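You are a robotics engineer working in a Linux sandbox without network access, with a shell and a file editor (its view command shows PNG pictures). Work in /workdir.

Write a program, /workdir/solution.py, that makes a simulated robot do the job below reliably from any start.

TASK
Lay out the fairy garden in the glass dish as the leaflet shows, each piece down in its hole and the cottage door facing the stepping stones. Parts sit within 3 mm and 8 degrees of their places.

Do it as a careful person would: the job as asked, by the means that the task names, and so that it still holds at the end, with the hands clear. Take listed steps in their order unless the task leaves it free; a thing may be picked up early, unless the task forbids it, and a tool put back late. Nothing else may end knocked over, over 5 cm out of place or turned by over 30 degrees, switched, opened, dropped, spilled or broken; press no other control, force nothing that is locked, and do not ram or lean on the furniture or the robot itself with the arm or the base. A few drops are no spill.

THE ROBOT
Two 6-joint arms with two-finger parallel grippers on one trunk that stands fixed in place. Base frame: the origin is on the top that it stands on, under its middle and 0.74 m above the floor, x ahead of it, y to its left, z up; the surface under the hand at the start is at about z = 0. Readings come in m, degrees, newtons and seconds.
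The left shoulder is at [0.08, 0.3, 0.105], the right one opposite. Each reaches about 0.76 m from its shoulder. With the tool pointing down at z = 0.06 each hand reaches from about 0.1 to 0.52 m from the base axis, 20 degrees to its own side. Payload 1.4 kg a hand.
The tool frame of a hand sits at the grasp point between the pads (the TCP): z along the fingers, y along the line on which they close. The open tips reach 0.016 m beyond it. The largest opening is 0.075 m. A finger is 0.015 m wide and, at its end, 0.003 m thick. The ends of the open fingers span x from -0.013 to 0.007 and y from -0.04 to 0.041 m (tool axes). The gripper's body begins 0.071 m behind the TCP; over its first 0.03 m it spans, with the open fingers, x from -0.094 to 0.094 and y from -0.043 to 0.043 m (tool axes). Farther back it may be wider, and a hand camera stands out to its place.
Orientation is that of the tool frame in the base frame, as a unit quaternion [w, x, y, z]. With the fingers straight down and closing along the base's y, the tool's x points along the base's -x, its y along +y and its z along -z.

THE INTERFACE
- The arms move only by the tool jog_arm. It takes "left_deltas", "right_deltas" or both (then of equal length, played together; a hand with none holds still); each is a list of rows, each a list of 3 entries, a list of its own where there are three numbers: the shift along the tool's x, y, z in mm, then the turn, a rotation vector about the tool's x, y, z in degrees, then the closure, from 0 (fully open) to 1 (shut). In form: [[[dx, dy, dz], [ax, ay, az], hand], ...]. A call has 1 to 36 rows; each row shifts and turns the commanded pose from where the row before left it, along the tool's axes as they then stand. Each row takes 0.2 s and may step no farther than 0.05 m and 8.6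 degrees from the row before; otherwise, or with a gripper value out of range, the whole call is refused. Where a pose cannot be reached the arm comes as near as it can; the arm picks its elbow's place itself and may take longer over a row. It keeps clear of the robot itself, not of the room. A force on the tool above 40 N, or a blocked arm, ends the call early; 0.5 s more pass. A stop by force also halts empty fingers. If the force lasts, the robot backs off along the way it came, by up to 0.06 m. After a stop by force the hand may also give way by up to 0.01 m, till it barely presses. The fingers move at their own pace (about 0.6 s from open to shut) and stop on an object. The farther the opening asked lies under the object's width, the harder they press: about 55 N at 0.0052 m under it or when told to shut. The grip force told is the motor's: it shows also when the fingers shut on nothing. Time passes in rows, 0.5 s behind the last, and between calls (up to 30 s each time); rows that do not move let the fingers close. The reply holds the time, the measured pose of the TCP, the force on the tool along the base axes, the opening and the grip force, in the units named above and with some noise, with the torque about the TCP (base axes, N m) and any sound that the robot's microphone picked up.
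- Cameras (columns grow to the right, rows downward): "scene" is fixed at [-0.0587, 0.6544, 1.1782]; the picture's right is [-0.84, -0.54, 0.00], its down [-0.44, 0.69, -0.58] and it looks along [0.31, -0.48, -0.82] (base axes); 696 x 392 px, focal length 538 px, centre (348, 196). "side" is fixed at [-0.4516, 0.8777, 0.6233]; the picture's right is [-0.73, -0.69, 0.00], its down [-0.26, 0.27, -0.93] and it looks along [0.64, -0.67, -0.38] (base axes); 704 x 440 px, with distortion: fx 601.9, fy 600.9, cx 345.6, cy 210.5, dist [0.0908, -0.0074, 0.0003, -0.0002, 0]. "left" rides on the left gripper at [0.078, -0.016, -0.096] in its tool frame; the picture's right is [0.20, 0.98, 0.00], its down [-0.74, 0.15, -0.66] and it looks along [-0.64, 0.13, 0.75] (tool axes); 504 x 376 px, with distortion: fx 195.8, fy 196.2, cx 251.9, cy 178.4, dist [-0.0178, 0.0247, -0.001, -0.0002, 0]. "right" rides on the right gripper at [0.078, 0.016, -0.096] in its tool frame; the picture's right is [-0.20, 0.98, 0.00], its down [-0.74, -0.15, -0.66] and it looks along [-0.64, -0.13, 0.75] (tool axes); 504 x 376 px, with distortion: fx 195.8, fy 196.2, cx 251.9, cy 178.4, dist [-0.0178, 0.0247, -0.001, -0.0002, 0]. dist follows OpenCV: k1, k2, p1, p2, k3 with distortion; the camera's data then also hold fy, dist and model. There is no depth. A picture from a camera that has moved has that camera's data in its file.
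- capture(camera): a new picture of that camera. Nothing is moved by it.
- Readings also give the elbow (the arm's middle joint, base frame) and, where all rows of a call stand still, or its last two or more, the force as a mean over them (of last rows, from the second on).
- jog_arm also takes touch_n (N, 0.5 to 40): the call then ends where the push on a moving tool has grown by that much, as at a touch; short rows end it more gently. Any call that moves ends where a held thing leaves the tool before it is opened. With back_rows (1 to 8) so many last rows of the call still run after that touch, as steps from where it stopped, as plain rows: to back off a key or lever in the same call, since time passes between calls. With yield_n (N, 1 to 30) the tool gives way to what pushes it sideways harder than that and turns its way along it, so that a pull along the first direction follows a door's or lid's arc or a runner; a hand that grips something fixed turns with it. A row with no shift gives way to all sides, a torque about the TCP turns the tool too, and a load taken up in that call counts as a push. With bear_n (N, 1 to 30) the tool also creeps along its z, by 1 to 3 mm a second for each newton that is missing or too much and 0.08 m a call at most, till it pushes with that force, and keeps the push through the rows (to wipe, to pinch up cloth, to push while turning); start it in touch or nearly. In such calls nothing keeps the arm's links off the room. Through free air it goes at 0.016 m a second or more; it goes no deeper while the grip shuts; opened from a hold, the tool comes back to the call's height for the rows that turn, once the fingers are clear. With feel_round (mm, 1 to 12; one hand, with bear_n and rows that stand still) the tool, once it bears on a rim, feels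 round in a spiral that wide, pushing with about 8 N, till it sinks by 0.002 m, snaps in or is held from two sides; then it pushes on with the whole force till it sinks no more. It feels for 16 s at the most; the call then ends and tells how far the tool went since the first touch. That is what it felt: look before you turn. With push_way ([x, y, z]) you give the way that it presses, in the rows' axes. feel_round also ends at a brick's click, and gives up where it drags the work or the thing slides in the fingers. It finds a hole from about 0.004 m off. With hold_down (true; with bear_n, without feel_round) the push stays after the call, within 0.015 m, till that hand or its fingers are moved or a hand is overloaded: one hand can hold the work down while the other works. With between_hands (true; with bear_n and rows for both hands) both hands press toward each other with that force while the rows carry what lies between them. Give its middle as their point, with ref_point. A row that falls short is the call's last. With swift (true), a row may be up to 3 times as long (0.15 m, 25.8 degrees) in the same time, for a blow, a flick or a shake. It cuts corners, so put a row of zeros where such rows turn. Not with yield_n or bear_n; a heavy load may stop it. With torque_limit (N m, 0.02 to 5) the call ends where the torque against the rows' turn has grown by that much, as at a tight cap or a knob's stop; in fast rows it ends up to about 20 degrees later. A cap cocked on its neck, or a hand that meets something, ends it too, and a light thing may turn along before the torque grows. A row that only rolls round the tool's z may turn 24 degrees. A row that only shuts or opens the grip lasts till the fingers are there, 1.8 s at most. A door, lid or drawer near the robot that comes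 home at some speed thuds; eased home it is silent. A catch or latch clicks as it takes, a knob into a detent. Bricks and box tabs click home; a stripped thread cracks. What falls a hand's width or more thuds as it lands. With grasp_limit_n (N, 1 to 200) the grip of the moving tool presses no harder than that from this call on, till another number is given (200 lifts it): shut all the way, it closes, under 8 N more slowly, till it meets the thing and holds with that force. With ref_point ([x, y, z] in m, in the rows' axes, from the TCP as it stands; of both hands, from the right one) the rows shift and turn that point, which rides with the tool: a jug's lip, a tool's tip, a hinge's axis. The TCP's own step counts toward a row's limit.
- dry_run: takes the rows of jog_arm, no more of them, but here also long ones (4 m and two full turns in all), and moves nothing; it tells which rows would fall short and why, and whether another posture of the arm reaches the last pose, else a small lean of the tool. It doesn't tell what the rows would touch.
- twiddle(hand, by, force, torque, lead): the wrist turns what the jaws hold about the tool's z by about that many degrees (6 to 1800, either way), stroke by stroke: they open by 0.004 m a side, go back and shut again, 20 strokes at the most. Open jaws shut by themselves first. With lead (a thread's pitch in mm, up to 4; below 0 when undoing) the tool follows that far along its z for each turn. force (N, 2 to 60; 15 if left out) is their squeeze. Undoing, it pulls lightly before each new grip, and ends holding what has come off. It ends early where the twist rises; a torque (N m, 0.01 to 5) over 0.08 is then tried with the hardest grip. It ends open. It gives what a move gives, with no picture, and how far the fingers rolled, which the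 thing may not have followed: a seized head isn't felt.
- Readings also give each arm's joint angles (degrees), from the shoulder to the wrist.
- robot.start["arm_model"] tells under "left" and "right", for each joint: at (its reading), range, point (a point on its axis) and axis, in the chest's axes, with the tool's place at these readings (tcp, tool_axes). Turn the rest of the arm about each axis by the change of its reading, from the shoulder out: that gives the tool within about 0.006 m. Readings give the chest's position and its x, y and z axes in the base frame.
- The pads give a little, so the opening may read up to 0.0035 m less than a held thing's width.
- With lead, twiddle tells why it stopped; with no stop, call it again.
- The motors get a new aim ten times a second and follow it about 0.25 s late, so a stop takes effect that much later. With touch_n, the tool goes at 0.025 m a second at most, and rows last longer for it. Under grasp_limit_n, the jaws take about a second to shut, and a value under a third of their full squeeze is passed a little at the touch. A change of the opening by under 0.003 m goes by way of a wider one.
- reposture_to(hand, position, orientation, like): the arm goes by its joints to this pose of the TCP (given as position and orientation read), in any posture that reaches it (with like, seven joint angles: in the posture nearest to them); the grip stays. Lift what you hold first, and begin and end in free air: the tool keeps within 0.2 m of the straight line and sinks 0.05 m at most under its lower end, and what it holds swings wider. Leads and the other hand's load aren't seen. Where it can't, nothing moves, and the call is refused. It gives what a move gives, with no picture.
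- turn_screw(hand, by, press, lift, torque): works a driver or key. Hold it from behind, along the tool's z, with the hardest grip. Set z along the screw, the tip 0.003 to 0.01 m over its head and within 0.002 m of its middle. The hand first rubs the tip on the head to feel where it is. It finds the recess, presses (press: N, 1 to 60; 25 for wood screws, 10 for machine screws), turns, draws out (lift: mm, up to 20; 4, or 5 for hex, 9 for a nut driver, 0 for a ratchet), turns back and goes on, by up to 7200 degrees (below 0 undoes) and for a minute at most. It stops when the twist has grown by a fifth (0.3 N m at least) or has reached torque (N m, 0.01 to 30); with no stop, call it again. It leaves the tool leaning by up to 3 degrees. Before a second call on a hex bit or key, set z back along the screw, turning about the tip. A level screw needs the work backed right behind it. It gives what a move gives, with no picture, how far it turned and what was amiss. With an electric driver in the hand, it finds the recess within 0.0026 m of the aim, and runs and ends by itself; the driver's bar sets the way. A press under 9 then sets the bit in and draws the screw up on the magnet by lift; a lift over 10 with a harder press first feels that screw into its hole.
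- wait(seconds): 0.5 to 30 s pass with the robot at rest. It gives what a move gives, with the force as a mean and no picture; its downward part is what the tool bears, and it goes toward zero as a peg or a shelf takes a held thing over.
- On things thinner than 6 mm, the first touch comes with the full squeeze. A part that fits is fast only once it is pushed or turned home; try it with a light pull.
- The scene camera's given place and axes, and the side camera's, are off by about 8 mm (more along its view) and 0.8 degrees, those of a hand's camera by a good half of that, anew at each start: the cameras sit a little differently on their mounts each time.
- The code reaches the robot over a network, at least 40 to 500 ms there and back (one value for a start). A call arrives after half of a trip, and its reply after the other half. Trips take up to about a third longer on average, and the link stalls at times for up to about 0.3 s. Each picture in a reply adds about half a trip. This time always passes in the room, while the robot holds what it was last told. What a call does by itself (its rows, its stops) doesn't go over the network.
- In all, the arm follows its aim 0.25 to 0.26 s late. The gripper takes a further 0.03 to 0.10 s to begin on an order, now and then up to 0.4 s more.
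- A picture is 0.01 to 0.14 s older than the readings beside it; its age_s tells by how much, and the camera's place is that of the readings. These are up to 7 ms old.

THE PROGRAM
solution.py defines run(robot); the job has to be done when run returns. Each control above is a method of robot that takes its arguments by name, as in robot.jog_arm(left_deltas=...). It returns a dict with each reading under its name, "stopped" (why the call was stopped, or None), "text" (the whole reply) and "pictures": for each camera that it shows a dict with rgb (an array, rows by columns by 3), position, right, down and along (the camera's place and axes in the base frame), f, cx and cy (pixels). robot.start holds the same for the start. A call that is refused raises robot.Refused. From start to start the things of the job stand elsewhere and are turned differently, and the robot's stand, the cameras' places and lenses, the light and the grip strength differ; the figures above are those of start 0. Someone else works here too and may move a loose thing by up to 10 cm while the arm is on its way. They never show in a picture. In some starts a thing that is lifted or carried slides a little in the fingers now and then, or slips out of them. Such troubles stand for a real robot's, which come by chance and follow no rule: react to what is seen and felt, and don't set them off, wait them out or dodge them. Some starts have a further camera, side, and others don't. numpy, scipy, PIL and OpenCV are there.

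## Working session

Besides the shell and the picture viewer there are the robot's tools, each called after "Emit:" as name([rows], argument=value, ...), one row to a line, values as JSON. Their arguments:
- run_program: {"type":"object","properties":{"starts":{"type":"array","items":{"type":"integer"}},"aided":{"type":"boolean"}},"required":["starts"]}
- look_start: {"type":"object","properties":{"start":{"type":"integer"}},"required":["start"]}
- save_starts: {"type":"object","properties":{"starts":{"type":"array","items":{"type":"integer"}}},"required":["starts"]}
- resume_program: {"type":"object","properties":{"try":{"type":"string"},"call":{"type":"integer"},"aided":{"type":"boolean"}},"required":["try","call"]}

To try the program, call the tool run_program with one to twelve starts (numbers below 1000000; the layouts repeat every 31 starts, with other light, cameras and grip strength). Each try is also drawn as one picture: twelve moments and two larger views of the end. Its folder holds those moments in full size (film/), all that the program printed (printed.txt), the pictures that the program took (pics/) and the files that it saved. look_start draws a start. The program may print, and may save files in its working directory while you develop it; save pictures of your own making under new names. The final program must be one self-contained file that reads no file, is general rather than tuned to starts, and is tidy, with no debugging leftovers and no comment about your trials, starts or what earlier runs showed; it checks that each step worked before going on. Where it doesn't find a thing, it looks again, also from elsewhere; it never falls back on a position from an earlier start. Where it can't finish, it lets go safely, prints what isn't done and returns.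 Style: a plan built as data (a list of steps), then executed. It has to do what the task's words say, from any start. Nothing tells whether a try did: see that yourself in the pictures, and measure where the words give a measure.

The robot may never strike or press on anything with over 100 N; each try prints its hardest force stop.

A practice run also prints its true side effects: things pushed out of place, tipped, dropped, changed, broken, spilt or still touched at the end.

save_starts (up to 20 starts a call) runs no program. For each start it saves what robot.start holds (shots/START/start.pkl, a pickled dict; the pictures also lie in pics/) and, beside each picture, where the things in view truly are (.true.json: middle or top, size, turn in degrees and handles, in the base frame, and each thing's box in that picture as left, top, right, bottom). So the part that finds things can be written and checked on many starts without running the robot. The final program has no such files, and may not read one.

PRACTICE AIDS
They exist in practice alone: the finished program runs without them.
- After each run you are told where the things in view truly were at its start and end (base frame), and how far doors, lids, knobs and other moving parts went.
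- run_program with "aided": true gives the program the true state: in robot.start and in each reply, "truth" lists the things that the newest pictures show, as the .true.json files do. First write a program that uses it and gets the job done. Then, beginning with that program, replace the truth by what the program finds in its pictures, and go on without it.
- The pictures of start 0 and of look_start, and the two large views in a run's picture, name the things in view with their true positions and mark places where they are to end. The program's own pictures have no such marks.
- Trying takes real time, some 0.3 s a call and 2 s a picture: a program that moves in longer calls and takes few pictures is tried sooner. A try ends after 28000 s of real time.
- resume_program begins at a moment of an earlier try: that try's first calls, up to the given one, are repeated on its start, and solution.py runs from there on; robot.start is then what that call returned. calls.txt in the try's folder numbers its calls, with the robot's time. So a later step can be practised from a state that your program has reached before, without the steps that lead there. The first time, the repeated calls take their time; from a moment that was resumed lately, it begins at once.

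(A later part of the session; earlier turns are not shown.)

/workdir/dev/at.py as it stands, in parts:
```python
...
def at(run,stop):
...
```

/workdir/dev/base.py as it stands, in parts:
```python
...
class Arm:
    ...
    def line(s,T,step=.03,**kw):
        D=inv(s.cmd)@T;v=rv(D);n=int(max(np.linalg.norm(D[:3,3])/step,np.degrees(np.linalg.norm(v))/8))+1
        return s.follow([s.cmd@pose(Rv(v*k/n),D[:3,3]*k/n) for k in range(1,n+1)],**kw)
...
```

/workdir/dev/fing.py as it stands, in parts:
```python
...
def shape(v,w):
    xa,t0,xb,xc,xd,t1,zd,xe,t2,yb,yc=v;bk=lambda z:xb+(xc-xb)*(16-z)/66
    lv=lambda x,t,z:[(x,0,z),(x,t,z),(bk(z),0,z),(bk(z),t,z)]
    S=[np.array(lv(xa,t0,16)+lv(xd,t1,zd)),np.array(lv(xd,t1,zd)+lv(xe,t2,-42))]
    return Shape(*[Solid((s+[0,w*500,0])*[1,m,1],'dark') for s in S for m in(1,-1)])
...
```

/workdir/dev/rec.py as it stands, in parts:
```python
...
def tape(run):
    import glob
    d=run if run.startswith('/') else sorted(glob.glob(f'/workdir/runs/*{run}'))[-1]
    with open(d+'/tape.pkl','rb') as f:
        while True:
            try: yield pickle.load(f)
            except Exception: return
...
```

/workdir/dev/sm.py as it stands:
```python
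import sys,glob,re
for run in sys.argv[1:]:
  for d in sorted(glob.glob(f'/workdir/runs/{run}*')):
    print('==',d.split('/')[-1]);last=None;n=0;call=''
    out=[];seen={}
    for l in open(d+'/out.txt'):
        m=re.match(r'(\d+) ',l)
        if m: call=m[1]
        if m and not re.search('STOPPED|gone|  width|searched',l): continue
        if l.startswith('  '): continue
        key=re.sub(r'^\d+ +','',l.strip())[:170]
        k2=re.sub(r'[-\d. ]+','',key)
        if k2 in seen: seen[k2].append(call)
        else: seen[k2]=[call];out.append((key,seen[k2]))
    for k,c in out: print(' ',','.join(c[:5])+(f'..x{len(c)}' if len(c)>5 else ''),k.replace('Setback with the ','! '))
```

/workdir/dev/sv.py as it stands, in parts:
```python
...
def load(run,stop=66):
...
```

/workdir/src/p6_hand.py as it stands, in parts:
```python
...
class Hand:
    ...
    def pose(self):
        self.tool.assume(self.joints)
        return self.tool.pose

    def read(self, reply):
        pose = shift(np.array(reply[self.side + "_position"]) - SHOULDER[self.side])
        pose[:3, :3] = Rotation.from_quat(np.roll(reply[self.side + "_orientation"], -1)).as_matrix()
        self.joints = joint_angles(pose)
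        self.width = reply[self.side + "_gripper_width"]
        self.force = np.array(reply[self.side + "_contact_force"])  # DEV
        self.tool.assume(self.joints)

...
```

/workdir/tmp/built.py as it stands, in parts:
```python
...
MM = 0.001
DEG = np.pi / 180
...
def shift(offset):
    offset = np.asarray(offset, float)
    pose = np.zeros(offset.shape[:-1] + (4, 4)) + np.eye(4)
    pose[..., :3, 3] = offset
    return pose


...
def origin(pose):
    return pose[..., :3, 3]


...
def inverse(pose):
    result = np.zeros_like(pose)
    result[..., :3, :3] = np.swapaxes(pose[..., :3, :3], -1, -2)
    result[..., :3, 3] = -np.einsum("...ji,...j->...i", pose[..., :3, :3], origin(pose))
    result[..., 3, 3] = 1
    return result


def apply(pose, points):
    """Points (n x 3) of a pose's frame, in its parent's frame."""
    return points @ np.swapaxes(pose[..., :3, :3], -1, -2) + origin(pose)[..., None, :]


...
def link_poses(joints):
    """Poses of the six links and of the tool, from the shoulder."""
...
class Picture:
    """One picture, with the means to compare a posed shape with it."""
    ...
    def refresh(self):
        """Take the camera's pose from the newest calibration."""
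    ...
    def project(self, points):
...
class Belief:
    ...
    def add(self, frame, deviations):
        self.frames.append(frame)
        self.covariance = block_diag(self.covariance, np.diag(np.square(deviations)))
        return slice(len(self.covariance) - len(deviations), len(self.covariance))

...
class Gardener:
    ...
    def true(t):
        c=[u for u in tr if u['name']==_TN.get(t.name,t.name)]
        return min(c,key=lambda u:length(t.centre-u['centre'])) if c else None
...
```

Emit:
run_program(starts=[5,13,2,23,24,25,27,28], aided=true)

```text
start 5: the program ran to its end; ended at 911 s after 671 calls; force stops 0; side effects: none; picture: runs/029_start5/film.png
truly, at the start (base frame, m): planting dish middle [0.255, 0.1, 0.028], turned -90.0 degrees; stepping stone middle [0.148, 0.336, 0.008], turned -147.0 degrees; stepping stone middle [0.255, 0.44, 0.008], turned -58.0 degrees; toy pond middle [0.406, 0.207, 0.008], turned 178.0 degrees; moss plug middle [0.156, 0.453, 0.018], turned 169.0 degrees; toy cottage middle [0.115, 0.158, 0.021], turned 71.0 degrees; button fern middle [0.396, 0.112, 0.041], turned -63.0 degrees; button fern middle [0.347, 0.406, 0.041], turned -38.0 degrees; red toadstool middle [0.172, -0.124, 0.023], turned -51.0 degrees; red toadstool middle [0.186, -0.227, 0.023], turned 180.0 degrees; yellow toadstool middle [0.408, 0.04, 0.023], turned 110.0 degrees; picket fence middle [0.282, -0.227, 0.03], turned -30.0 degrees; picket fence middle [0.264, -0.257, 0.03], turned -30.0 degrees; cottage roof middle [0.033, -0.12, 0.021], turned -130.0 degrees; chimney pot middle [0.108, -0.37, 0.01], turned 49.0 degrees; glass tube middle [0.345, -0.397, 0.066], turned -90.0 degrees
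truly, at the end (base frame, m): planting dish middle [0.255, 0.1, 0.028], turned -90.0 degrees; stepping stone middle [0.254, 0.096, 0.052], turned -142.0 degrees; stepping stone middle [0.214, 0.103, 0.052], turned -161.0 degrees; toy pond middle [0.23, 0.022, 0.052], turned 36.0 degrees; moss plug middle [0.229, 0.195, 0.058], turned 162.0 degrees; toy cottage middle [0.306, 0.1, 0.063], turned -90.0 degrees; button fern middle [0.306, 0.005, 0.075], turned -18.0 degrees; button fern middle [0.306, 0.194, 0.075], turned -84.0 degrees; red toadstool middle [0.269, 0.147, 0.059], turned 11.0 degrees; red toadstool middle [0.219, 0.145, 0.059], turned -95.0 degrees; yellow toadstool middle [0.273, 0.052, 0.059], turned 118.0 degrees; picket fence middle [0.181, 0.161, 0.059], turned 90.0 degrees; picket fence middle [0.18, 0.041, 0.059], turned -90.0 degrees; cottage roof middle [0.306, 0.099, 0.097], turned 90.0 degrees; chimney pot middle [0.306, 0.1, 0.116], turned -160.0 degrees; glass tube middle [0.357, -0.395, 0.066], turned -84.0 degrees

start 13: the program ran to its end; ended at 873 s after 593 calls; force stops 0; side effects: none; picture: runs/029_start13/film.png
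truly, at the start (base frame, m): planting dish middle [0.255, 0.1, 0.028], turned -90.0 degrees; stepping stone middle [0.116, 0.147, 0.008], turned -59.0 degrees; stepping stone middle [0.489, 0.476, 0.008], turned -59.0 degrees; toy pond middle [0.277, 0.403, 0.008], turned -15.0 degrees; moss plug middle [0.395, 0.044, 0.018], turned 171.0 degrees; toy cottage middle [0.236, -0.318, 0.021], turned 46.0 degrees; button fern middle [0.363, 0.398, 0.041], turned -100.0 degrees; button fern middle [0.185, 0.334, 0.041], turned 104.0 degrees; red toadstool middle [0.152, -0.112, 0.023], turned 88.0 degrees; red toadstool middle [0.394, -0.013, 0.023], turned 60.0 degrees; yellow toadstool middle [0.435, -0.303, 0.023], turned -48.0 degrees; picket fence middle [0.334, -0.22, 0.03], turned 5.0 degrees; picket fence middle [0.338, -0.255, 0.03], turned 5.0 degrees; cottage roof middle [0.089, -0.141, 0.021], turned 37.0 degrees; glass tube middle [0.345, -0.397, 0.066], turned -90.0 degrees; glass tube middle [0.345, -0.441, 0.066], turned -90.0 degrees
truly, at the end (base frame, m): planting dish middle [0.255, 0.1, 0.028], turned -90.0 degrees; stepping stone middle [0.255, 0.097, 0.052], turned 33.0 degrees; stepping stone middle [0.215, 0.103, 0.052], turned -94.0 degrees; toy pond middle [0.231, 0.022, 0.052], turned 117.0 degrees; moss plug middle [0.229, 0.196, 0.058], turned -167.0 degrees; toy cottage middle [0.305, 0.1, 0.063], turned -90.0 degrees; button fern middle [0.306, 0.195, 0.075], turned -169.0 degrees; button fern middle [0.307, 0.006, 0.075], turned -1.0 degrees; red toadstool middle [0.219, 0.146, 0.059], turned 158.0 degrees; red toadstool middle [0.269, 0.148, 0.059], turned 18.0 degrees; yellow toadstool middle [0.273, 0.052, 0.059], turned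 8.0 degrees; picket fence middle [0.18, 0.161, 0.059], turned 90.0 degrees; picket fence middle [0.18, 0.041, 0.059], turned 90.0 degrees; cottage roof middle [0.305, 0.1, 0.097], turned 90.0 degrees; chimney pot middle [0.305, 0.101, 0.116], turned -109.0 degrees; glass tube middle [0.345, -0.397, 0.066], turned -90.0 degrees

start 2: the program ran to its end; ended at 678 s after 523 calls; force stops 0; side effects: none; picture: runs/029_start2/film.png
truly, at the start (base frame, m): planting dish middle [0.275, -0.015, 0.028], turned -83.0 degrees; stepping stone middle [0.559, 0.302, 0.008], turned -120.0 degrees; stepping stone middle [0.435, -0.044, 0.008], turned 176.0 degrees; toy pond middle [0.359, 0.191, 0.008], turned 169.0 degrees; moss plug middle [0.259, 0.303, 0.018], turned 130.0 degrees; toy cottage middle [0.193, -0.45, 0.021], turned 100.0 degrees; button fern middle [0.286, 0.369, 0.041], turned 177.0 degrees; button fern middle [0.411, 0.296, 0.041], turned 151.0 degrees; red toadstool middle [0.574, -0.326, 0.023], turned -133.0 degrees; red toadstool middle [0.468, -0.458, 0.023], turned -177.0 degrees; yellow toadstool middle [0.217, -0.314, 0.023], turned -165.0 degrees; picket fence middle [0.405, -0.33, 0.03], turned 0.0 degrees; picket fence middle [0.405, -0.365, 0.03], turned 0.0 degrees; cottage roof middle [0.079, -0.091, 0.021], turned 100.0 degrees; chimney pot middle [0.282, -0.304, 0.01], turned 131.0 degrees; ornament holder middle [0.405, -0.28, 0.01], turned -90.0 degrees
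truly, at the end (base frame, m): planting dish middle [0.275, -0.015, 0.028], turned -83.0 degrees; stepping stone middle [0.236, -0.017, 0.052], turned -45.0 degrees; stepping stone middle [0.275, -0.019, 0.052], turned -61.0 degrees; toy pond middle [0.261, -0.096, 0.052], turned -126.0 degrees; moss plug middle [0.237, 0.077, 0.058], turned 56.0 degrees; toy cottage middle [0.325, -0.008, 0.063], turned -83.0 degrees; button fern middle [0.314, 0.085, 0.075], turned 149.0 degrees; button fern middle [0.339, -0.102, 0.075], turned 88.0 degrees; red toadstool middle [0.284, 0.035, 0.059], turned 141.0 degrees; red toadstool middle [0.234, 0.026, 0.059], turned -95.0 degrees; yellow toadstool middle [0.299, -0.06, 0.059], turned 119.0 degrees; picket fence middle [0.193, 0.037, 0.059], turned 97.0 degrees; picket fence middle [0.208, -0.082, 0.059], turned 97.0 degrees; cottage roof middle [0.324, -0.008, 0.097], turned 97.0 degrees; chimney pot middle [0.324, -0.008, 0.116], turned 166.0 degrees; glass tube middle [0.395, -0.497, 0.066], turned -90.0 degrees

start 23: the program ran to its end; ended at 1120 s after 751 calls; force stops 0; side effects: none; picture: runs/029_start23/film.png
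truly, at the start (base frame, m): planting dish middle [0.289, 0.431, 0.028], turned 10.0 degrees; stepping stone middle [0.358, 0.626, 0.008], turned 85.0 degrees; stepping stone middle [0.173, 0.701, 0.008], turned -51.0 degrees; toy pond middle [0.302, 0.723, 0.008], turned 128.0 degrees; moss plug middle [0.058, 0.617, 0.018], turned -32.0 degrees; toy cottage middle [0.198, -0.024, 0.021], turned 42.0 degrees; button fern middle [0.26, 0.614, 0.041], turned -110.0 degrees; button fern middle [0.55, 0.672, 0.041], turned -58.0 degrees; red toadstool middle [0.395, 0.269, 0.023], turned 60.0 degrees; red toadstool middle [0.148, 0.225, 0.023], turned 113.0 degrees; yellow toadstool middle [0.412, 0.068, 0.023], turned -139.0 degrees; picket fence middle [0.324, 0.075, 0.03], turned 4.0 degrees; picket fence middle [0.327, 0.04, 0.03], turned 4.0 degrees; cottage roof middle [0.187, 0.08, 0.021], turned -166.0 degrees; chimney pot middle [0.4, -0.006, 0.01], turned -173.0 degrees; oak upright middle [0.265, -0.255, 0.064], turned -90.0 degrees
truly, at the end (base frame, m): planting dish middle [0.289, 0.431, 0.028], turned 10.0 degrees; stepping stone middle [0.294, 0.392, 0.052], turned 14.0 degrees; stepping stone middle [0.293, 0.432, 0.052], turned -23.0 degrees; toy pond middle [0.371, 0.42, 0.052], turned 19.0 degrees; moss plug middle [0.199, 0.388, 0.058], turned -106.0 degrees; toy cottage middle [0.281, 0.481, 0.063], turned 10.0 degrees; button fern middle [0.187, 0.465, 0.075], turned -60.0 degrees; button fern middle [0.374, 0.499, 0.075], turned -118.0 degrees; red toadstool middle [0.24, 0.437, 0.059], turned 45.0 degrees; red toadstool middle [0.25, 0.388, 0.059], turned 119.0 degrees; yellow toadstool middle [0.333, 0.457, 0.059], turned 125.0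 degrees; picket fence middle [0.36, 0.368, 0.059], turned 10.0 degrees; picket fence middle [0.242, 0.346, 0.059], turned -170.0 degrees; cottage roof middle [0.281, 0.481, 0.097], turned 10.0 degrees; chimney pot middle [0.281, 0.481, 0.116], turned -159.0 degrees; oak upright middle [0.265, -0.255, 0.064], turned -90.0 degrees

start 24: the program ran to its end; ended at 669 s after 502 calls; force stops 0; side effects: none; picture: runs/029_start24/film.png
truly, at the start (base frame, m): planting dish middle [0.315, 0.477, 0.028], turned -179.0 degrees; stepping stone middle [0.194, 0.805, 0.008], turned -99.0 degrees; stepping stone middle [0.344, 0.797, 0.008], turned -11.0 degrees; toy pond middle [0.091, 0.582, 0.008], turned -114.0 degrees; moss plug middle [0.327, 0.637, 0.018], turned 83.0 degrees; toy cottage middle [0.145, 0.127, 0.021], turned -102.0 degrees; button fern middle [0.213, 0.626, 0.041], turned -56.0 degrees; button fern middle [0.406, 0.658, 0.041], turned 38.0 degrees; red toadstool middle [0.257, 0.169, 0.023], turned -117.0 degrees; red toadstool middle [0.252, 0.012, 0.023], turned -21.0 degrees; yellow toadstool middle [0.136, 0.213, 0.023], turned -36.0 degrees; picket fence middle [0.369, 0.022, 0.03], turned -10.0 degrees; picket fence middle [0.363, -0.012, 0.03], turned -10.0 degrees; cottage roof middle [0.482, 0.104, 0.021], turned 19.0 degrees; chimney pot middle [0.324, 0.28, 0.01], turned -93.0 degrees; oak upright middle [0.265, -0.255, 0.064], turned -90.0 degrees
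truly, at the end (base frame, m): planting dish middle [0.315, 0.477, 0.028], turned -179.0 degrees; stepping stone middle [0.316, 0.517, 0.052], turned 54.0 degrees; stepping stone middle [0.31, 0.477, 0.052], turned -34.0 degrees; toy pond middle [0.236, 0.5, 0.052], turned -147.0 degrees; moss plug middle [0.41, 0.506, 0.058], turned 32.0 degrees; toy cottage middle [0.317, 0.428, 0.063], turned -179.0 degrees; button fern middle [0.222, 0.423, 0.075], turned 36.0 degrees; button fern middle [0.411, 0.428, 0.075], turned 55.0 degrees; red toadstool middle [0.36, 0.514, 0.059], turned 17.0 degrees; red toadstool middle [0.363, 0.464, 0.059], turned 73.0 degrees; yellow toadstool middle [0.268, 0.458, 0.059], turned 94.0 degrees; picket fence middle [0.375, 0.553, 0.059], turned -179.0 degrees; picket fence middle [0.255, 0.551, 0.059], turned -178.0 degrees; cottage roof middle [0.317, 0.428, 0.097], turned -178.0 degrees; chimney pot middle [0.317, 0.428, 0.116], turned -66.0 degrees; oak upright middle [0.265, -0.255, 0.064], turned -90.0 degrees

start 25: the program ran to its end; ended at 761 s after 539 calls; force stops 0; side effects: none; picture: runs/029_start25/film.png
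truly, at the start (base frame, m): planting dish middle [0.338, -0.003, 0.028], turned -96.0 degrees; stepping stone middle [0.165, 0.03, 0.008], turned 75.0 degrees; stepping stone middle [0.34, 0.177, 0.008], turned 101.0 degrees; toy pond middle [0.141, 0.22, 0.008], turned 174.0 degrees; moss plug middle [0.527, 0.3, 0.018], turned 79.0 degrees; toy cottage middle [0.197, -0.261, 0.021], turned -39.0 degrees; button fern middle [0.235, 0.187, 0.041], turned -61.0 degrees; button fern middle [0.345, 0.335, 0.041], turned -8.0 degrees; red toadstool middle [0.268, -0.434, 0.023], turned 70.0 degrees; red toadstool middle [0.287, -0.384, 0.023], turned -123.0 degrees; yellow toadstool middle [0.314, -0.237, 0.023], turned -94.0 degrees; picket fence middle [0.395, -0.337, 0.03], turned -9.0 degrees; picket fence middle [0.39, -0.371, 0.03], turned -9.0 degrees; cottage roof middle [0.521, -0.348, 0.021], turned 34.0 degrees; chimney pot middle [0.138, -0.033, 0.01], turned -119.0 degrees; ornament holder middle [0.403, -0.287, 0.01], turned -99.0 degrees
truly, at the end (base frame, m): planting dish middle [0.338, -0.003, 0.028], turned -96.0 degrees; stepping stone middle [0.337, -0.008, 0.052], turned 174.0 degrees; stepping stone middle [0.299, 0.003, 0.052], turned -12.0 degrees; toy pond middle [0.305, -0.078, 0.052], turned -167.0 degrees; moss plug middle [0.322, 0.094, 0.058], turned 141.0 degrees; toy cottage middle [0.388, -0.009, 0.063], turned -96.0 degrees; button fern middle [0.38, -0.103, 0.075], turned -54.0 degrees; button fern middle [0.399, 0.085, 0.075], turned -11.0 degrees; red toadstool middle [0.357, 0.043, 0.059], turned 23.0 degrees; red toadstool middle [0.307, 0.046, 0.059], turned -46.0 degrees; yellow toadstool middle [0.351, -0.052, 0.059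], turned -66.0 degrees; picket fence middle [0.27, 0.067, 0.059], turned 84.0 degrees; picket fence middle [0.257, -0.053, 0.059], turned 84.0 degrees; cottage roof middle [0.389, -0.009, 0.097], turned 84.0 degrees; chimney pot middle [0.389, -0.009, 0.116], turned -82.0 degrees; glass tube middle [0.395, -0.497, 0.066], turned -90.0 degrees

start 27: the program ran to its end; ended at 765 s after 565 calls; force stops 0; side effects: none; picture: runs/029_start27/film.png
truly, at the start (base frame, m): planting dish middle [0.26, -0.056, 0.028], turned -179.0 degrees; stepping stone middle [0.301, 0.091, 0.008], turned 45.0 degrees; stepping stone middle [0.233, 0.201, 0.008], turned -23.0 degrees; toy pond middle [0.438, 0.04, 0.008], turned -13.0 degrees; moss plug middle [0.276, 0.148, 0.018], turned -95.0 degrees; toy cottage middle [0.14, -0.369, 0.021], turned -57.0 degrees; button fern middle [0.375, 0.249, 0.041], turned -151.0 degrees; button fern middle [0.263, 0.273, 0.041], turned -19.0 degrees; red toadstool middle [0.587, -0.353, 0.023], turned 68.0 degrees; red toadstool middle [0.348, -0.213, 0.023], turned 34.0 degrees; yellow toadstool middle [0.24, -0.243, 0.023], turned 52.0 degrees; picket fence middle [0.431, -0.345, 0.03], turned -1.0 degrees; picket fence middle [0.431, -0.38, 0.03], turned -1.0 degrees; cottage roof middle [0.329, -0.299, 0.021], turned 75.0 degrees; chimney pot middle [0.203, -0.302, 0.01], turned 135.0 degrees; ornament holder middle [0.432, -0.295, 0.01], turned -91.0 degrees
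truly, at the end (base frame, m): planting dish middle [0.26, -0.056, 0.028], turned -179.0 degrees; stepping stone middle [0.255, -0.057, 0.052], turned 66.0 degrees; stepping stone middle [0.262, -0.017, 0.052], turned 141.0 degrees; toy pond middle [0.182, -0.032, 0.052], turned -79.0 degrees; moss plug middle [0.354, -0.028, 0.058], turned -78.0 degrees; toy cottage middle [0.261, -0.106, 0.063], turned -179.0 degrees; button fern middle [0.167, -0.11, 0.075], turned 35.0 degrees; button fern middle [0.356, -0.106, 0.075], turned 136.0 degrees; red toadstool middle [0.308, -0.069, 0.059], turned 170.0 degrees; red toadstool middle [0.305, -0.019, 0.059], turned 14.0 degrees; yellow toadstool middle [0.213, -0.075, 0.059], turned -163.0 degrees; picket fence middle [0.32, 0.019, 0.059], turned -179.0 degrees; picket fence middle [0.2, 0.018, 0.059], turned -179.0 degrees; cottage roof middle [0.26, -0.105, 0.097], turned -179.0 degrees; chimney pot middle [0.26, -0.105, 0.116], turned -144.0 degrees; glass tube middle [0.395, -0.497, 0.066], turned -90.0 degrees

start 28: the program ran to its end; ended at 680 s after 534 calls; force stops 0; side effects: none; picture: runs/029_start28/film.png
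truly, at the start (base frame, m): planting dish middle [0.291, 0.084, 0.028], turned -89.0 degrees; stepping stone middle [0.338, 0.332, 0.008], turned 171.0 degrees; stepping stone middle [0.406, 0.282, 0.008], turned 50.0 degrees; toy pond middle [0.476, 0.501, 0.008], turned 71.0 degrees; moss plug middle [0.14, 0.15, 0.018], turned -73.0 degrees; toy cottage middle [0.447, 0.078, 0.021], turned 70.0 degrees; button fern middle [0.338, 0.274, 0.041], turned -75.0 degrees; button fern middle [0.445, 0.384, 0.041], turned 128.0 degrees; red toadstool middle [0.282, -0.358, 0.023], turned -159.0 degrees; red toadstool middle [0.291, -0.231, 0.023], turned -94.0 degrees; yellow toadstool middle [0.479, -0.221, 0.023], turned -66.0 degrees; picket fence middle [0.392, -0.224, 0.03], turned 3.0 degrees; picket fence middle [0.394, -0.258, 0.03], turned 3.0 degrees; cottage roof middle [0.173, -0.238, 0.021], turned 102.0 degrees; chimney pot middle [0.054, -0.094, 0.01], turned 0.0 degrees; glass tube middle [0.395, -0.397, 0.066], turned -90.0 degrees
truly, at the end (base frame, m): planting dish middle [0.291, 0.084, 0.028], turned -89.0 degrees; stepping stone middle [0.251, 0.087, 0.052], turned 56.0 degrees; stepping stone middle [0.291, 0.08, 0.052], turned 9.0 degrees; toy pond middle [0.267, 0.005, 0.052], turned -119.0 degrees; moss plug middle [0.263, 0.179, 0.058], turned -9.0 degrees; toy cottage middle [0.342, 0.085, 0.063], turned -89.0 degrees; button fern middle [0.344, -0.01, 0.075], turned 140.0 degrees; button fern middle [0.341, 0.18, 0.075], turned 83.0 degrees; red toadstool middle [0.255, 0.129, 0.059], turned -23.0 degrees; red toadstool middle [0.304, 0.132, 0.059], turned 59.0 degrees; yellow toadstool middle [0.31, 0.036, 0.059], turned -20.0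 degrees; picket fence middle [0.216, 0.144, 0.059], turned 91.0 degrees; picket fence middle [0.217, 0.025, 0.059], turned 91.0 degrees; cottage roof middle [0.341, 0.084, 0.097], turned -88.0 degrees; chimney pot middle [0.341, 0.084, 0.116], turned 88.0 degrees; oak upright middle [0.265, -0.485, 0.064], turned -90.0 degrees
```

```bash
cd /workdir/dev && python sm.py 029; cat hist.py; sed -n 1,60p rec.py
```

```text
== 029_start13
  225 Setback: the left hand would come too near the robot.
  262,263,263,263,280..x6 Setback: the left hand finds no free way.
  590 real 1119 cpu 108 MB 375
== 029_start2
  520 real 898 cpu 66 MB 375
== 029_start23
  126 Setback: the stone is not where it was.
  126 Looking for the stone.
  142 searched stone True | err [ 2.1  2.1 -0.5] tilt 0/0 foot 0.0
  253 Setback: the left hand does not get the stone into its hole.
  306 STOPPED stopped in row 9 (left hand): the held thing left the tool; the commanded pose is now the measured one [] [67.3 -3.1  5.9 -4.2 -0.8 90.2] 0.00 [295.5  92.0 128.0]
  307 Setback: the cottage slipped out of the fingers.
  307 Looking for the cottage.
  391 searched cottage True | err [1.2 0.4 0.1] tilt 0/0 foot 0.0
  748 real 1398 cpu 135 MB 410
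== 029_start24
  499 real 927 cpu 80 MB 374
== 029_start25
  536 real 995 cpu 76 MB 375
== 029_start27
  126 Setback: the stone is not where it was.
  126 Looking for the stone.
  145 searched stone True | err [ 3.8  0.7 -0.5] tilt 0/0 foot 0.0
  370,370 Setback: the fern can't be set down the way it is held.
  562 real 1015 cpu 77 MB 375
== 029_start28
  225 Setback: the left hand finds no free way.
  284,284 Setback: the red toadstool can't be set down the way it is held.
  531 real 937 cpu 75 MB 374
== 029_start5
  154 Setback: the stone is not where it was.
  154 Looking for the stone.
  170 searched stone True | err [ 7.0  6.4 -0.5] tilt 0/0 foot 0.0
  249,251 Setback: the left hand finds no free way.
  301 STOPPED None ["right hand out of reach, approached as far as the arm can: row 5 (row 5: the arm would meet the robot's body; short by 0.005 m and 1.0 degrees)"] [-1.7  5.
  302 Setback: the right hand stopped short (out of reach).
  302 Setback: the right hand finds no free way.
  311,318,325,333,340..x6 Setback: the right hand would come too near the robot.
  668 real 1213 cpu 127 MB 375
# hist.py RUN name from to : truth history
import sys;sys.path.insert(0,'/workdir/dev')
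from rec import tape
seen=[]
for i,(n,k,r) in enumerate(tape(sys.argv[1])):
    if isinstance(r,str) or n not in('capture','start'): continue
    if i>int(sys.argv[4]): break
    for u in r.get('truth') or []:
        key=(tuple(u['centre']),u['tilt'])
        if sys.argv[2] in u['name'] and key not in seen:
            seen.append(key)
            if i>=int(sys.argv[3]): print(i,k.get('camera'),u['name'],u['centre'],u['yaw'],u['tilt'])
import pickle,sys,time
class Rec:
    def __init__(s,robot):
        s._r=robot;s.start=robot.start;s.Refused=robot.Refused;s._f=open('tape.pkl','wb');s.n=0
        pickle.dump(('start',{},dict(robot.start)),s._f)
    def __getattr__(s,name):
        def call(**kw):
            s.n+=1
            if s.n>1250: raise RuntimeError('cap')
            try: r=getattr(s._r,name)(**kw)
            except s.Refused as e:
                pickle.dump((name,kw,'refused '+str(e)),s._f);s._f.flush();raise
            pickle.dump((name,kw,dict(r)),s._f);s._f.flush();s.last=r
            if r.get('truth'): s.truth=r['truth']
            return r
        return call
def tape(run):
    import glob
    d=run if run.startswith('/') else sorted(glob.glob(f'/workdir/runs/*{run}'))[-1]
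    with open(d+'/tape.pkl','rb') as f:
        while True:
            try: yield pickle.load(f)
            except Exception: return
class End(BaseException): pass
class Replay:
    class Refused(Exception): pass
    def __init__(s,run,stop=None): s._t=tape(run);s.start=next(s._t)[2];s.n=0;s.stop=stop;s.truth=s.start.get('truth')
    def __getattr__(s,name):
        def call(**kw):
            s.n+=1
            if s.stop and s.n>s.stop: raise End('stop')
            try: n,k,r=next(s._t)
            except StopIteration: raise End('tape over')
            if n!=name: raise End(f'diverged at {s.n}: {name} vs {n}')
            if isinstance(r,str): raise s.Refused(r)
            if r.get('truth'): s.truth=r['truth']
            s.last=r
            return r
        return call
```

```bash
cd /workdir/dev && python hist.py 029_start5 'glass tube' 20 700 | head -20; ./lg 029_start5 243 380 'find|stands|regained|watch' 200 | head -90
```

```text
47 right glass tube [0.345, -0.485, 0.066] -90.0 0
49 right glass tube [0.345, -0.441, 0.066] -90.0 0
414 left glass tube [0.357, -0.395, 0.066] -84.0 0
243 hover 0 [0.6 -0.1 -2.2] [0.2 -0.1 -0.2]
245 down 0 [0.1 -0.1 -0.2 1.1 -0.2 0.6] | err [4.3 4.4 -0.5] tilt 0/0 foot 0
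247 held 51.00 [0 -0.1 0 -1.2 0 -0.5] | err [4.0 4.1 -0.5] tilt 0/0 foot 0
252 tight way 1 0
256 hover 0 [0.3 0.1 -0.5] [-0.1 -0.1 -0.1]
258 hover 0 [0.1 0.8 0.1] [0 0 0.3]
260 landed 0 0.1 of 0 [0 0 0.3 0.5 0.8 0.1] [0.6 -3.4 9.7] | err [4.5 5.2 -0.6] tilt 0/1 foot 0
264 verify 0.56 False | err [4.9 6.0 -0.5] tilt 0/0 foot 0
264 ROUTE roof right cost 3.7 tilt 10 width 52 cottage top [57.3 -3.5 133.1 53.2 -9.2 55.8]
269 sight roof 0.69 [0 0 0 -0.1 -0.3 0] | err [4.8 5.7 -0.5] tilt 0/0 foot 0
270 hover 0 [1.1 0.7 -0.7] [0 0.1 -0.0]
271 sight roof 0.62 [0 0 0 0.1 0 0] | err [4.9 5.6 -0.5] tilt 0/0 foot 0
272 hover 0 [-0.5 -0.6 -0.8] [0 -0.1 0.3]
274 down 0 [-0.1 0 0.2 -0.8 -0.2 0.3] | err [5.0 5.5 -0.5] tilt 0/0 foot 0
276 held 51.00 [0 0 0 0.8 0 -0.3] | err [4.0 5.7 -0.5] tilt 0/0 foot 0
281 hover 0 [-0.2 0 2.2] [0.3 -0.1 -0.1]
283 hover 0 [-0.2 0.3 0.4] [0.3 0 -0.1]
285 landed 0 6.5 of 8.8 [-0.2 0.2 0 -0.6 -0.2 -2.6] [0.4 4.3 6.7] | err [0.2 0.1 -0.0] tilt 1/3 foot 076
289 verify 0.57 True [-1.2 0 -0.1 0.3 -0.1 0.5] | err [1.1 0.6 -0.9] tilt 1/0 foot 076
292 verify 0.61 True [-0.6 0.1 -0.2 0.4 0.8 1.0] | err [1.7 0.4 -0.2] tilt 0/0 foot 076
292 ROUTE chimney right cost 31.4 tilt 35 width 14 roof peg [-23.6 5.3 141.6 62.7 17.4 -26.4]
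293 tight way 2 1
295 sight chimney 0.84 [0 0 0 0 0 -0.0] | err [3.2 5.1 -0.1] tilt 0/0 foot 0
301 STOPPED None ["right hand out of reach, approached as far as the arm can: row 5 (row 5: the arm would meet the robot's body; short by 005 m and 1.0 degrees)"] [-1.7 5.1 5.0 2.8 0.1 -1.3] 75.10 [16
Setback: the right hand stopped short (out of reach).
302 ROUTE chimney right cost 39.7 tilt 40 width 14 roof peg [-11.1 8.1 143.5 62.2 20.9 -27.5]
303 ROUTE chimney right cost 49.2 tilt 30 width 14 roof peg [-22.9 -1.1 143.9 61.4 16.4 -30.2]
307 sight chimney 0.78 [0 0 0 0 0 0] | err [3.2 5.1 -0.1] tilt 0/0 foot 0
309 DRY right hand would fall short: row 3, 4, 5 (row 3: the arm would meet the robot's body; short by 006 m and 1.0 degrees; no clear posture reaches the last pose from here; it does with the tool tu
310 DRY right hand would fall short: row 3, 4, 5 (row 3: the arm would meet the robot's body; short by 006 m and 1.0 degrees; no clear posture reaches the last pose from here; it does with the tool tu
311 DRY right hand would fall short: row 3, 4, 5 (row 3: the arm would meet the robot's body; short by 005 m and 0 degrees; no clear posture reaches the last pose from here; it does with the tool turn
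Setback: the right hand would come too near the robot.
311 ROUTE chimney right cost 55.2 tilt 30 width 14 roof peg [-21.4 -1.5 144.4 61.2 16.7 -31.0]
314 sight chimney 0.80 [0 0 0 0 0 -0.0] | err [3.2 5.1 -0.1] tilt 0/0 foot 0
316 DRY right hand would fall short: row 3, 4, 5 (row 3: the arm would meet the robot's body; short by 006 m and 1.0 degrees; no clear posture reaches the last pose from here; it does with the tool tu
317 DRY right hand would fall short: row 3, 4, 5 (row 3: the arm would meet the robot's body; short by 006 m and 1.0 degrees; no clear posture reaches the last pose from here; it does with the tool tu
318 DRY right hand would fall short: row 3, 4, 5 (row 3: the arm would meet the robot's body; short by 006 m and 0 degrees; no clear posture reaches the last pose from here; it does with the tool turn
Setback: the right hand would come too near the robot.
318 ROUTE chimney right cost 61.6 tilt 20 width 14 None [-28.1 -11.0 146.0 59.6 12.3 -35.0]
321 sight chimney 0.82 [0 0 0 0 0 -0.0] | err [3.3 5.1 -0.1] tilt 0/0 foot 0
323 DRY right hand would fall short: row 3, 4, 5 (row 3: the arm would meet the robot's body; short by 007 m and 1.0 degrees; no clear posture reaches the last pose from here; it does with the tool tu
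324 DRY right hand would fall short: row 3, 4, 5 (row 3: the arm would meet the robot's body; short by 003 m and 0 degrees; no clear posture reaches the last pose from here; it does with the tool turn
325 DRY right hand would fall short: row 3, 4, 5 (row 3: the arm would meet the robot's body; short by 007 m and 0 degrees; no clear posture reaches the last pose from here; it does with the tool turn
Setback: the right hand would come too near the robot.
325 ROUTE chimney right cost 81.2 tilt 30 width 14 roof peg [-21.3 -1.6 144.4 61.2 16.7 -30.9]
329 sight chimney 0.78 [0 0 0 0 0 -0.0] | err [3.3 5.1 -0.1] tilt 0/0 foot 0
331 DRY right hand would fall short: row 3, 4, 5 (row 3: the arm would meet the robot's body; short by 006 m and 1.0 degrees; no clear posture reaches the last pose from here; it does with the tool tu
332 DRY right hand would fall short: row 3, 4, 5 (row 3: the arm would meet the robot's body; short by 006 m and 1.0 degrees; no clear posture reaches the last pose from here; it does with the tool tu
333 DRY right hand would fall short: row 3, 4, 5 (row 3: the arm would meet the robot's body; short by 006 m and 0 degrees; no clear posture reaches the last pose from here; it does with the tool turn
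Setback: the right hand would come too near the robot.
333 ROUTE chimney right cost 81.3 tilt 35 width 14 roof peg [-14.7 2.7 144.3 61.5 19.2 -29.8]
336 sight chimney 0.84 [0 0 0 0 0 -0.0] | err [3.3 5.1 -0.1] tilt 0/0 foot 0
338 DRY right hand would fall short: row 3, 4, 5 (row 3: the arm would meet the robot's body; short by 003 m and 0 degrees; no clear posture reaches the last pose from here; it does with the tool turn
339 DRY right hand would fall short: row 3, 4, 5 (row 3: the arm would meet the robot's body; short by 003 m and 0 degrees; no clear posture reaches the last pose from here; it does with the tool turn
340 DRY right hand would fall short: row 3, 4, 5 (row 3: the arm would meet the robot's body; short by 003 m and 0 degrees; no clear posture reaches the last pose from here; it does with the tool turn
Setback: the right hand would come too near the robot.
340 ROUTE chimney right cost 121.2 tilt 30 width 14 roof peg [-20.8 -1.7 144.5 61.1 16.8 -31.2]
343 sight chimney 0.79 [0 0 0 0 0 -0.0] | err [3.3 5.1 -0.1] tilt 0/0 foot 0
345 DRY right hand would fall short: row 3, 4, 5 (row 3: the arm would meet the robot's body; short by 005 m and 1.0 degrees; no clear posture reaches the last pose from here; it does with the tool tu
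346 DRY right hand would fall short: row 3, 4, 5 (row 3: the arm would meet the robot's body; short by 007 m and 1.0 degrees; no clear posture reaches the last pose from here; it does with the tool tu
347 DRY right hand would fall short: row 3, 4, 5 (row 3: the arm would meet the robot's body; short by 006 m and 0 degrees; no clear posture reaches the last pose from here; it does with the tool turn
Setback: the right hand would come too near the robot.
347 ROUTE chimney right cost 109.6 tilt 40 width 14 roof peg [-15.8 9.5 141.8 62.8 19.9 -25.9]
348 tight way 2 0
350 sight chimney 0.86 [0 0 0 0 0 0] | err [3.3 5.1 -0.1] tilt 0/0 foot 0
359 hover 2 [1.0 -1.2 0.3] [-0.3 -0.3 -0.0]
360 sight chimney 0.81 [0 0 0 0 0 -0.0] | err [3.2 5.1 -0.1] tilt 0/0 foot 0
366 hover 1 [1.1 0.3 -0.5] [-0.1 0.2 -0.1]
372 down 0 [-0.2 0.2 -0.7 0.9 2.0 -0.1] | err [3.2 5.1 -0.1] tilt 0/0 foot 0
374 held 12.20 [0 0.1 0 -2.4 -22.0 -0.9] | err [4.1 6.4 -0.2] tilt 0/0 foot 0
```

```bash
cd /workdir/dev && python - <<'E'
from rec import tape
import numpy as np
for i,(n,k,r) in enumerate(tape('029_start5')):
    if isinstance(r,str): continue
    if n=='capture' and 60<i<420:
        t=[(u['name'][:9],u['centre'][:2]) for u in r.get('truth') or [] if 'tube' in u['name'] or 'rack' in u['name']]
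        if t: print(i,k['camera'],t[:2])
    if 292<i<306 and n!='capture' and n!='dry_run' or 347<i<354 and n=='jog_arm' or 374<i<382 and n=='jog_arm': print(i,n,len(k.get('right_deltas',[])),r['right_position'],r['right_contact_force'],r['right_joint angles'],[l for l in r['text'].splitlines() if 'sound' in l or 'heard' in l])
E
grep -h "^301 STOP" ../runs/029_start5/out.txt
```

```text
65 right [('glass tub', [0.345, -0.397])]
80 left [('glass tub', [0.345, -0.397])]
82 left [('glass tub', [0.345, -0.397])]
89 left [('glass tub', [0.345, -0.397])]
92 left [('glass tub', [0.345, -0.397])]
95 left [('glass tub', [0.345, -0.397])]
99 left [('glass tub', [0.345, -0.397])]
111 left [('glass tub', [0.345, -0.397])]
114 left [('glass tub', [0.345, -0.397])]
121 left [('glass tub', [0.345, -0.397])]
124 left [('glass tub', [0.345, -0.397])]
127 left [('glass tub', [0.345, -0.397])]
129 left [('glass tub', [0.345, -0.397])]
138 left [('glass tub', [0.345, -0.397])]
140 left [('glass tub', [0.345, -0.397])]
148 left [('glass tub', [0.345, -0.397])]
151 left [('glass tub', [0.345, -0.397])]
154 left [('glass tub', [0.345, -0.397])]
157 left [('glass tub', [0.345, -0.397])]
160 left [('glass tub', [0.345, -0.397])]
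163 left [('glass tub', [0.345, -0.397])]
166 left [('glass tub', [0.345, -0.397])]
169 scene [('glass tub', [0.345, -0.397])]
170 side [('glass tub', [0.345, -0.397])]
173 left [('glass tub', [0.345, -0.397])]
175 left [('glass tub', [0.345, -0.397])]
184 left [('glass tub', [0.345, -0.397])]
186 left [('glass tub', [0.345, -0.397])]
193 left [('glass tub', [0.345, -0.397])]
196 left [('glass tub', [0.345, -0.397])]
199 left [('glass tub', [0.345, -0.397])]
203 left [('glass tub', [0.345, -0.397])]
215 left [('glass tub', [0.345, -0.397])]
218 left [('glass tub', [0.345, -0.397])]
229 left [('glass tub', [0.345, -0.397])]
232 left [('glass tub', [0.345, -0.397])]
236 left [('glass tub', [0.345, -0.397])]
240 left [('glass tub', [0.345, -0.397])]
254 left [('glass tub', [0.345, -0.397])]
257 left [('glass tub', [0.345, -0.397])]
264 left [('glass tub', [0.345, -0.397])]
294 jog_arm 28 [0.1515, -0.3921, 0.074] [-1.6, 1.4, 3.6] [-18.2, 3.0, 0.0, 126.9, 78.3, 105.1, -21.7] []
296 reposture_to 0 [0.1517, -0.3927, 0.0747] [0.8, 1.1, 0.5] [-18.2, 2.8, 0.0, 126.7, 78.4, 105.2, -21.8] []
298 jog_arm 5 [0.1624, -0.4052, 0.0372] [-0.3, 2.9, 10.5] [-20.7, 0.0, 0.0, 133.4, 63.9, 105.5, -24.8] []
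299 reposture_to 0 [0.1686, -0.4068, 0.0386] [-0.9, 0.9, 1.7] [-20.4, -0.5, 0.0, 132.8, 63.4, 105.4, -24.9] []
301 jog_arm 6 [0.1595, -0.4035, 0.0418] [-1.0, -0.7, 6.3] [-20.4, 0.4, 0.0, 132.7, 65.8, 105.9, -23.6] []
302 reposture_to 0 [0.1662, -0.4052, 0.0427] [0.6, -0.7, 1.5] [-20.1, -0.3, 0.0, 132.2, 65.0, 105.9, -23.5] []
303 jog_arm 8 [0.1474, -0.3896, 0.1251] [-0.5, -0.5, -1.5] [-12.7, -16.6, 0.0, 125.3, 83.8, 110.9, -12.6] []
304 reposture_to 0 [0.1476, -0.3896, 0.1251] [-0.2, -0.3, 0.6] [-12.7, -16.6, 0.0, 125.3, 83.8, 110.9, -12.6] []
349 jog_arm 3 [0.1536, -0.3801, 0.0641] [-0.4, -0.1, 0.4] [-10.6, 8.3, 0.0, 128.2, 78.0, 106.0, -21.8] []
353 jog_arm 5 [0.1227, -0.386, 0.0354] [0.5, 0.8, 1.2] [-14.1, 9.3, 0.0, 137.1, 69.7, 107.9, -23.8] []
375 jog_arm 5 [0.137, -0.3906, 0.0478] [-0.5, -0.9, -1.0] [-12.8, 8.8, 0.0, 133.5, 73.0, 109.0, -24.3] []
377 jog_arm 10 [0.1444, -0.3875, 0.0757] [1.5, -0.8, 1.0] [-15.7, -2.0, 0.0, 130.0, 77.8, 104.9, -25.9] []
379 jog_arm 29 [0.2973, 0.1074, 0.1754] [-0.4, -2.8, -0.3] [76.6, 30.1, 0.0, 70.3, 67.7, 128.2, -103.8] []
414 left [('glass tub', [0.357, -0.395])]
416 left [('glass tub', [0.357, -0.395])]
301 STOPPED None ["right hand out of reach, approached as far as the arm can: row 5 (row 5: the arm would meet the robot's body; short by 0.005 m and 1.0 degrees)"] [-1.7  5.1  5.0  2.8  0.1 -1.3] 75.10 [ 167.6 -394.2   46.4] [-1.0 -0.7  6.3]
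```

```bash
cd /workdir/runs/029_start5 && ls film; sed -n 293,303p calls.txt | cut -c1-200; cd ../../dev; python - <<'E'
import json,glob
seen=set()
for f in glob.glob('/workdir/shots/5/pics/*.true.json'):
    d=json.load(open(f))
    for u in (d if isinstance(d,list) else d.get('things')):
        if u['centre'][1]<-.38 and str(u['centre']) not in seen: seen.add(str(u['centre']));print({k:v for k,v in u.items() if k not in('box',)})
E
```

```text
00_0s.png
01_34s.png
02_63s.png
03_125s.png
04_184s.png
05_231s.png
06_313s.png
07_388s.png
08_532s.png
09_740s.png
10_822s.png
11_911s.png
293 418.7 s dry_run
294 425.0 s jog_arm
295 425.2 s capture
296 426.3 s reposture_to
297 426.5 s dry_run
298 428.2 s jog_arm
299 429.1 s reposture_to
300 429.3 s dry_run
301 431.0 s jog_arm
302 431.9 s reposture_to
303 438.4 s jog_arm
{'name': 'glass tube', 'centre': [0.345, -0.397, 0.066], 'size': [0.024, 0.024, 0.115], 'yaw': -90.0, 'tilt': 0, 'foot_top_z': [0.008, 0.123]}
```

```bash
cd /workdir/dev; python - <<'E'
from rec import tape
import numpy as np,cv2
ims=[]
for i,(n,k,r) in enumerate(tape('029_start5')):
    if n=='capture' and i in (45,47,49,51): ims.append(r['pictures']['right']['rgb'][::-1,::-1,::-1])
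    if i>60: break
a=cv2.imread('/workdir/runs/029_start5/film/00_0s.png');b=cv2.imread('/workdir/runs/029_start5/film/11_911s.png');print(a.shape)
top=np.hstack(ims[:3]);w=top.shape[1]//2
cv2.imwrite('/workdir/tmp/a.png',np.vstack([top,np.hstack([cv2.resize(x,(w,int(w*a.shape[0]/a.shape[1]))) for x in (a,b)])]))
E
```

```text
(400, 640, 3)
```

View /workdir/tmp/a.png

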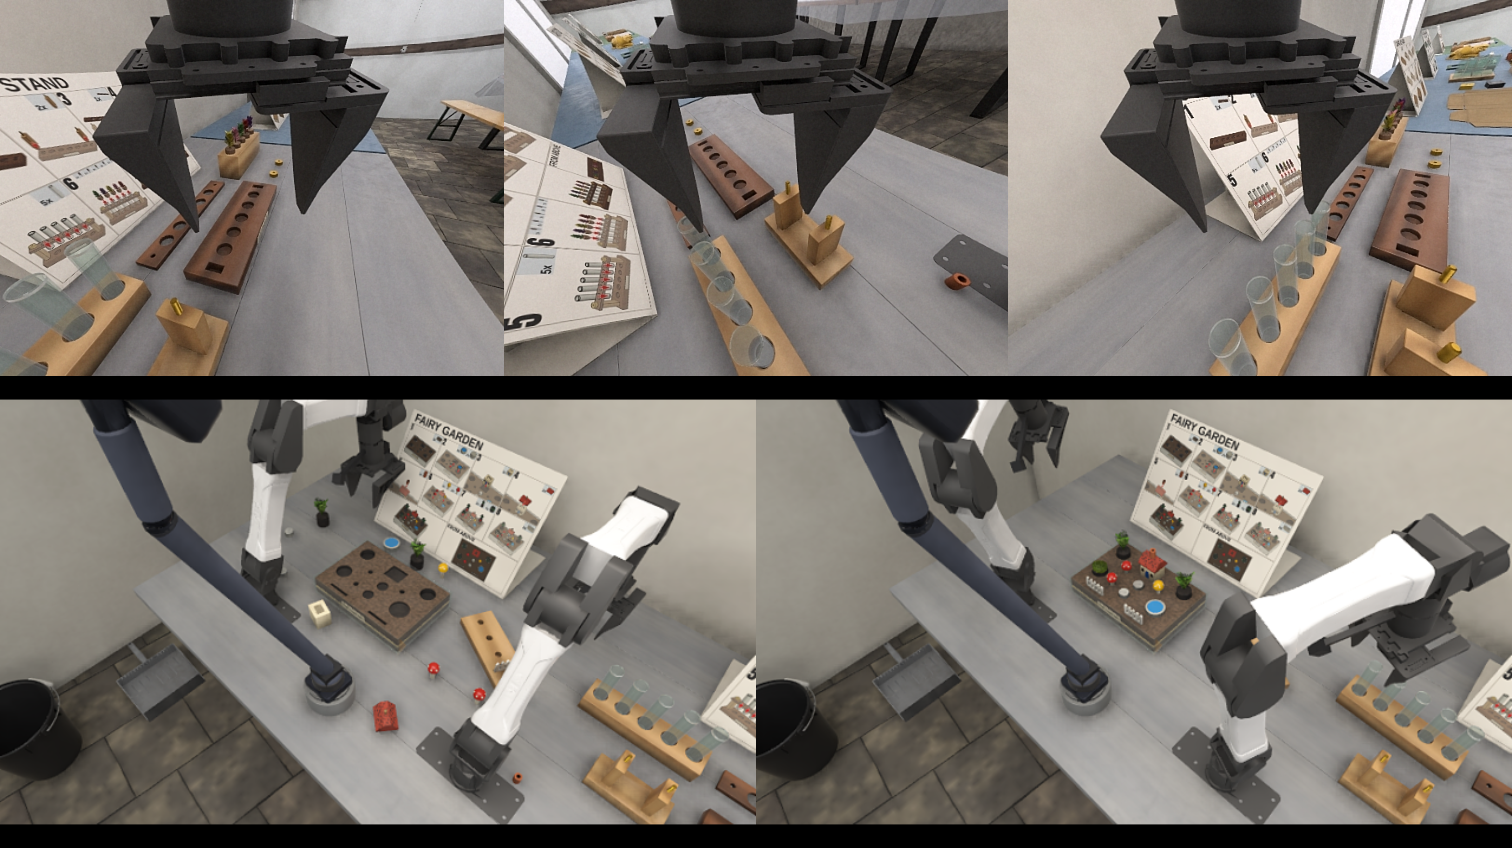

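```bash
cd /workdir/dev; cat > w1.py <<'E'
from at import *
G=at('029_start5',171);G0=at('029_start5',75)
ims=[]
for i,(n,k,r) in enumerate(tape('029_start5')):
    if i in (0,3,4):
      for c in ('scene','side'):
        if c not in r['pictures']: continue
        P=Picture(r['pictures'][c],G.cameras[c]);P.refresh()
        for h in G.hands:
            h.read(r if 'left_position' in r else last);L=h.pose@inverse(link_poses(h.joints)[-1])@link_poses(h.joints)[3]@shift((0,0,.074))
            u=P.project(origin(L)[None])[0].round();H=75;K=3
            if not(0<u[0]<690 and -30<u[1]<400): continue
            im=cv2.resize(cv2.getRectSubPix(P.rgb,(2*H+1,2*H+1),tuple(u))[...,::-1],None,fx=K,fy=K,interpolation=cv2.INTER_CUBIC)
            im=(255*(im/255.)**.6).astype(np.uint8)
            def pt(p): return tuple(((P.project(apply(L,np.array([p])*MM))[0]-u+H+.5)*K).astype(int).tolist())
            for x in (0,-50,-100):
                for a in np.arange(0,360,15)*DEG: cv2.circle(im,pt((x,30*np.cos(a),30*np.sin(a))),1,(0,0,255) if x==-100 else (0,255,255),-1)
            cv2.line(im,pt((0,0,0)),pt((-100,0,0)),(0,255,0));cv2.line(im,pt((0,0,0)),pt((0,0,-74)),(255,0,0))
            ims.append(im)
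    if not isinstance(r,str) and 'left_position' in r: last=r
    if i>5: break
print(len(ims));ims=(ims+[ims[0]*0]*6)[:6]
cv2.imwrite('/workdir/tmp/a.png',np.vstack([np.hstack(ims[:3]),np.hstack(ims[3:])]))
E
python w1.py
```

```text
7
```

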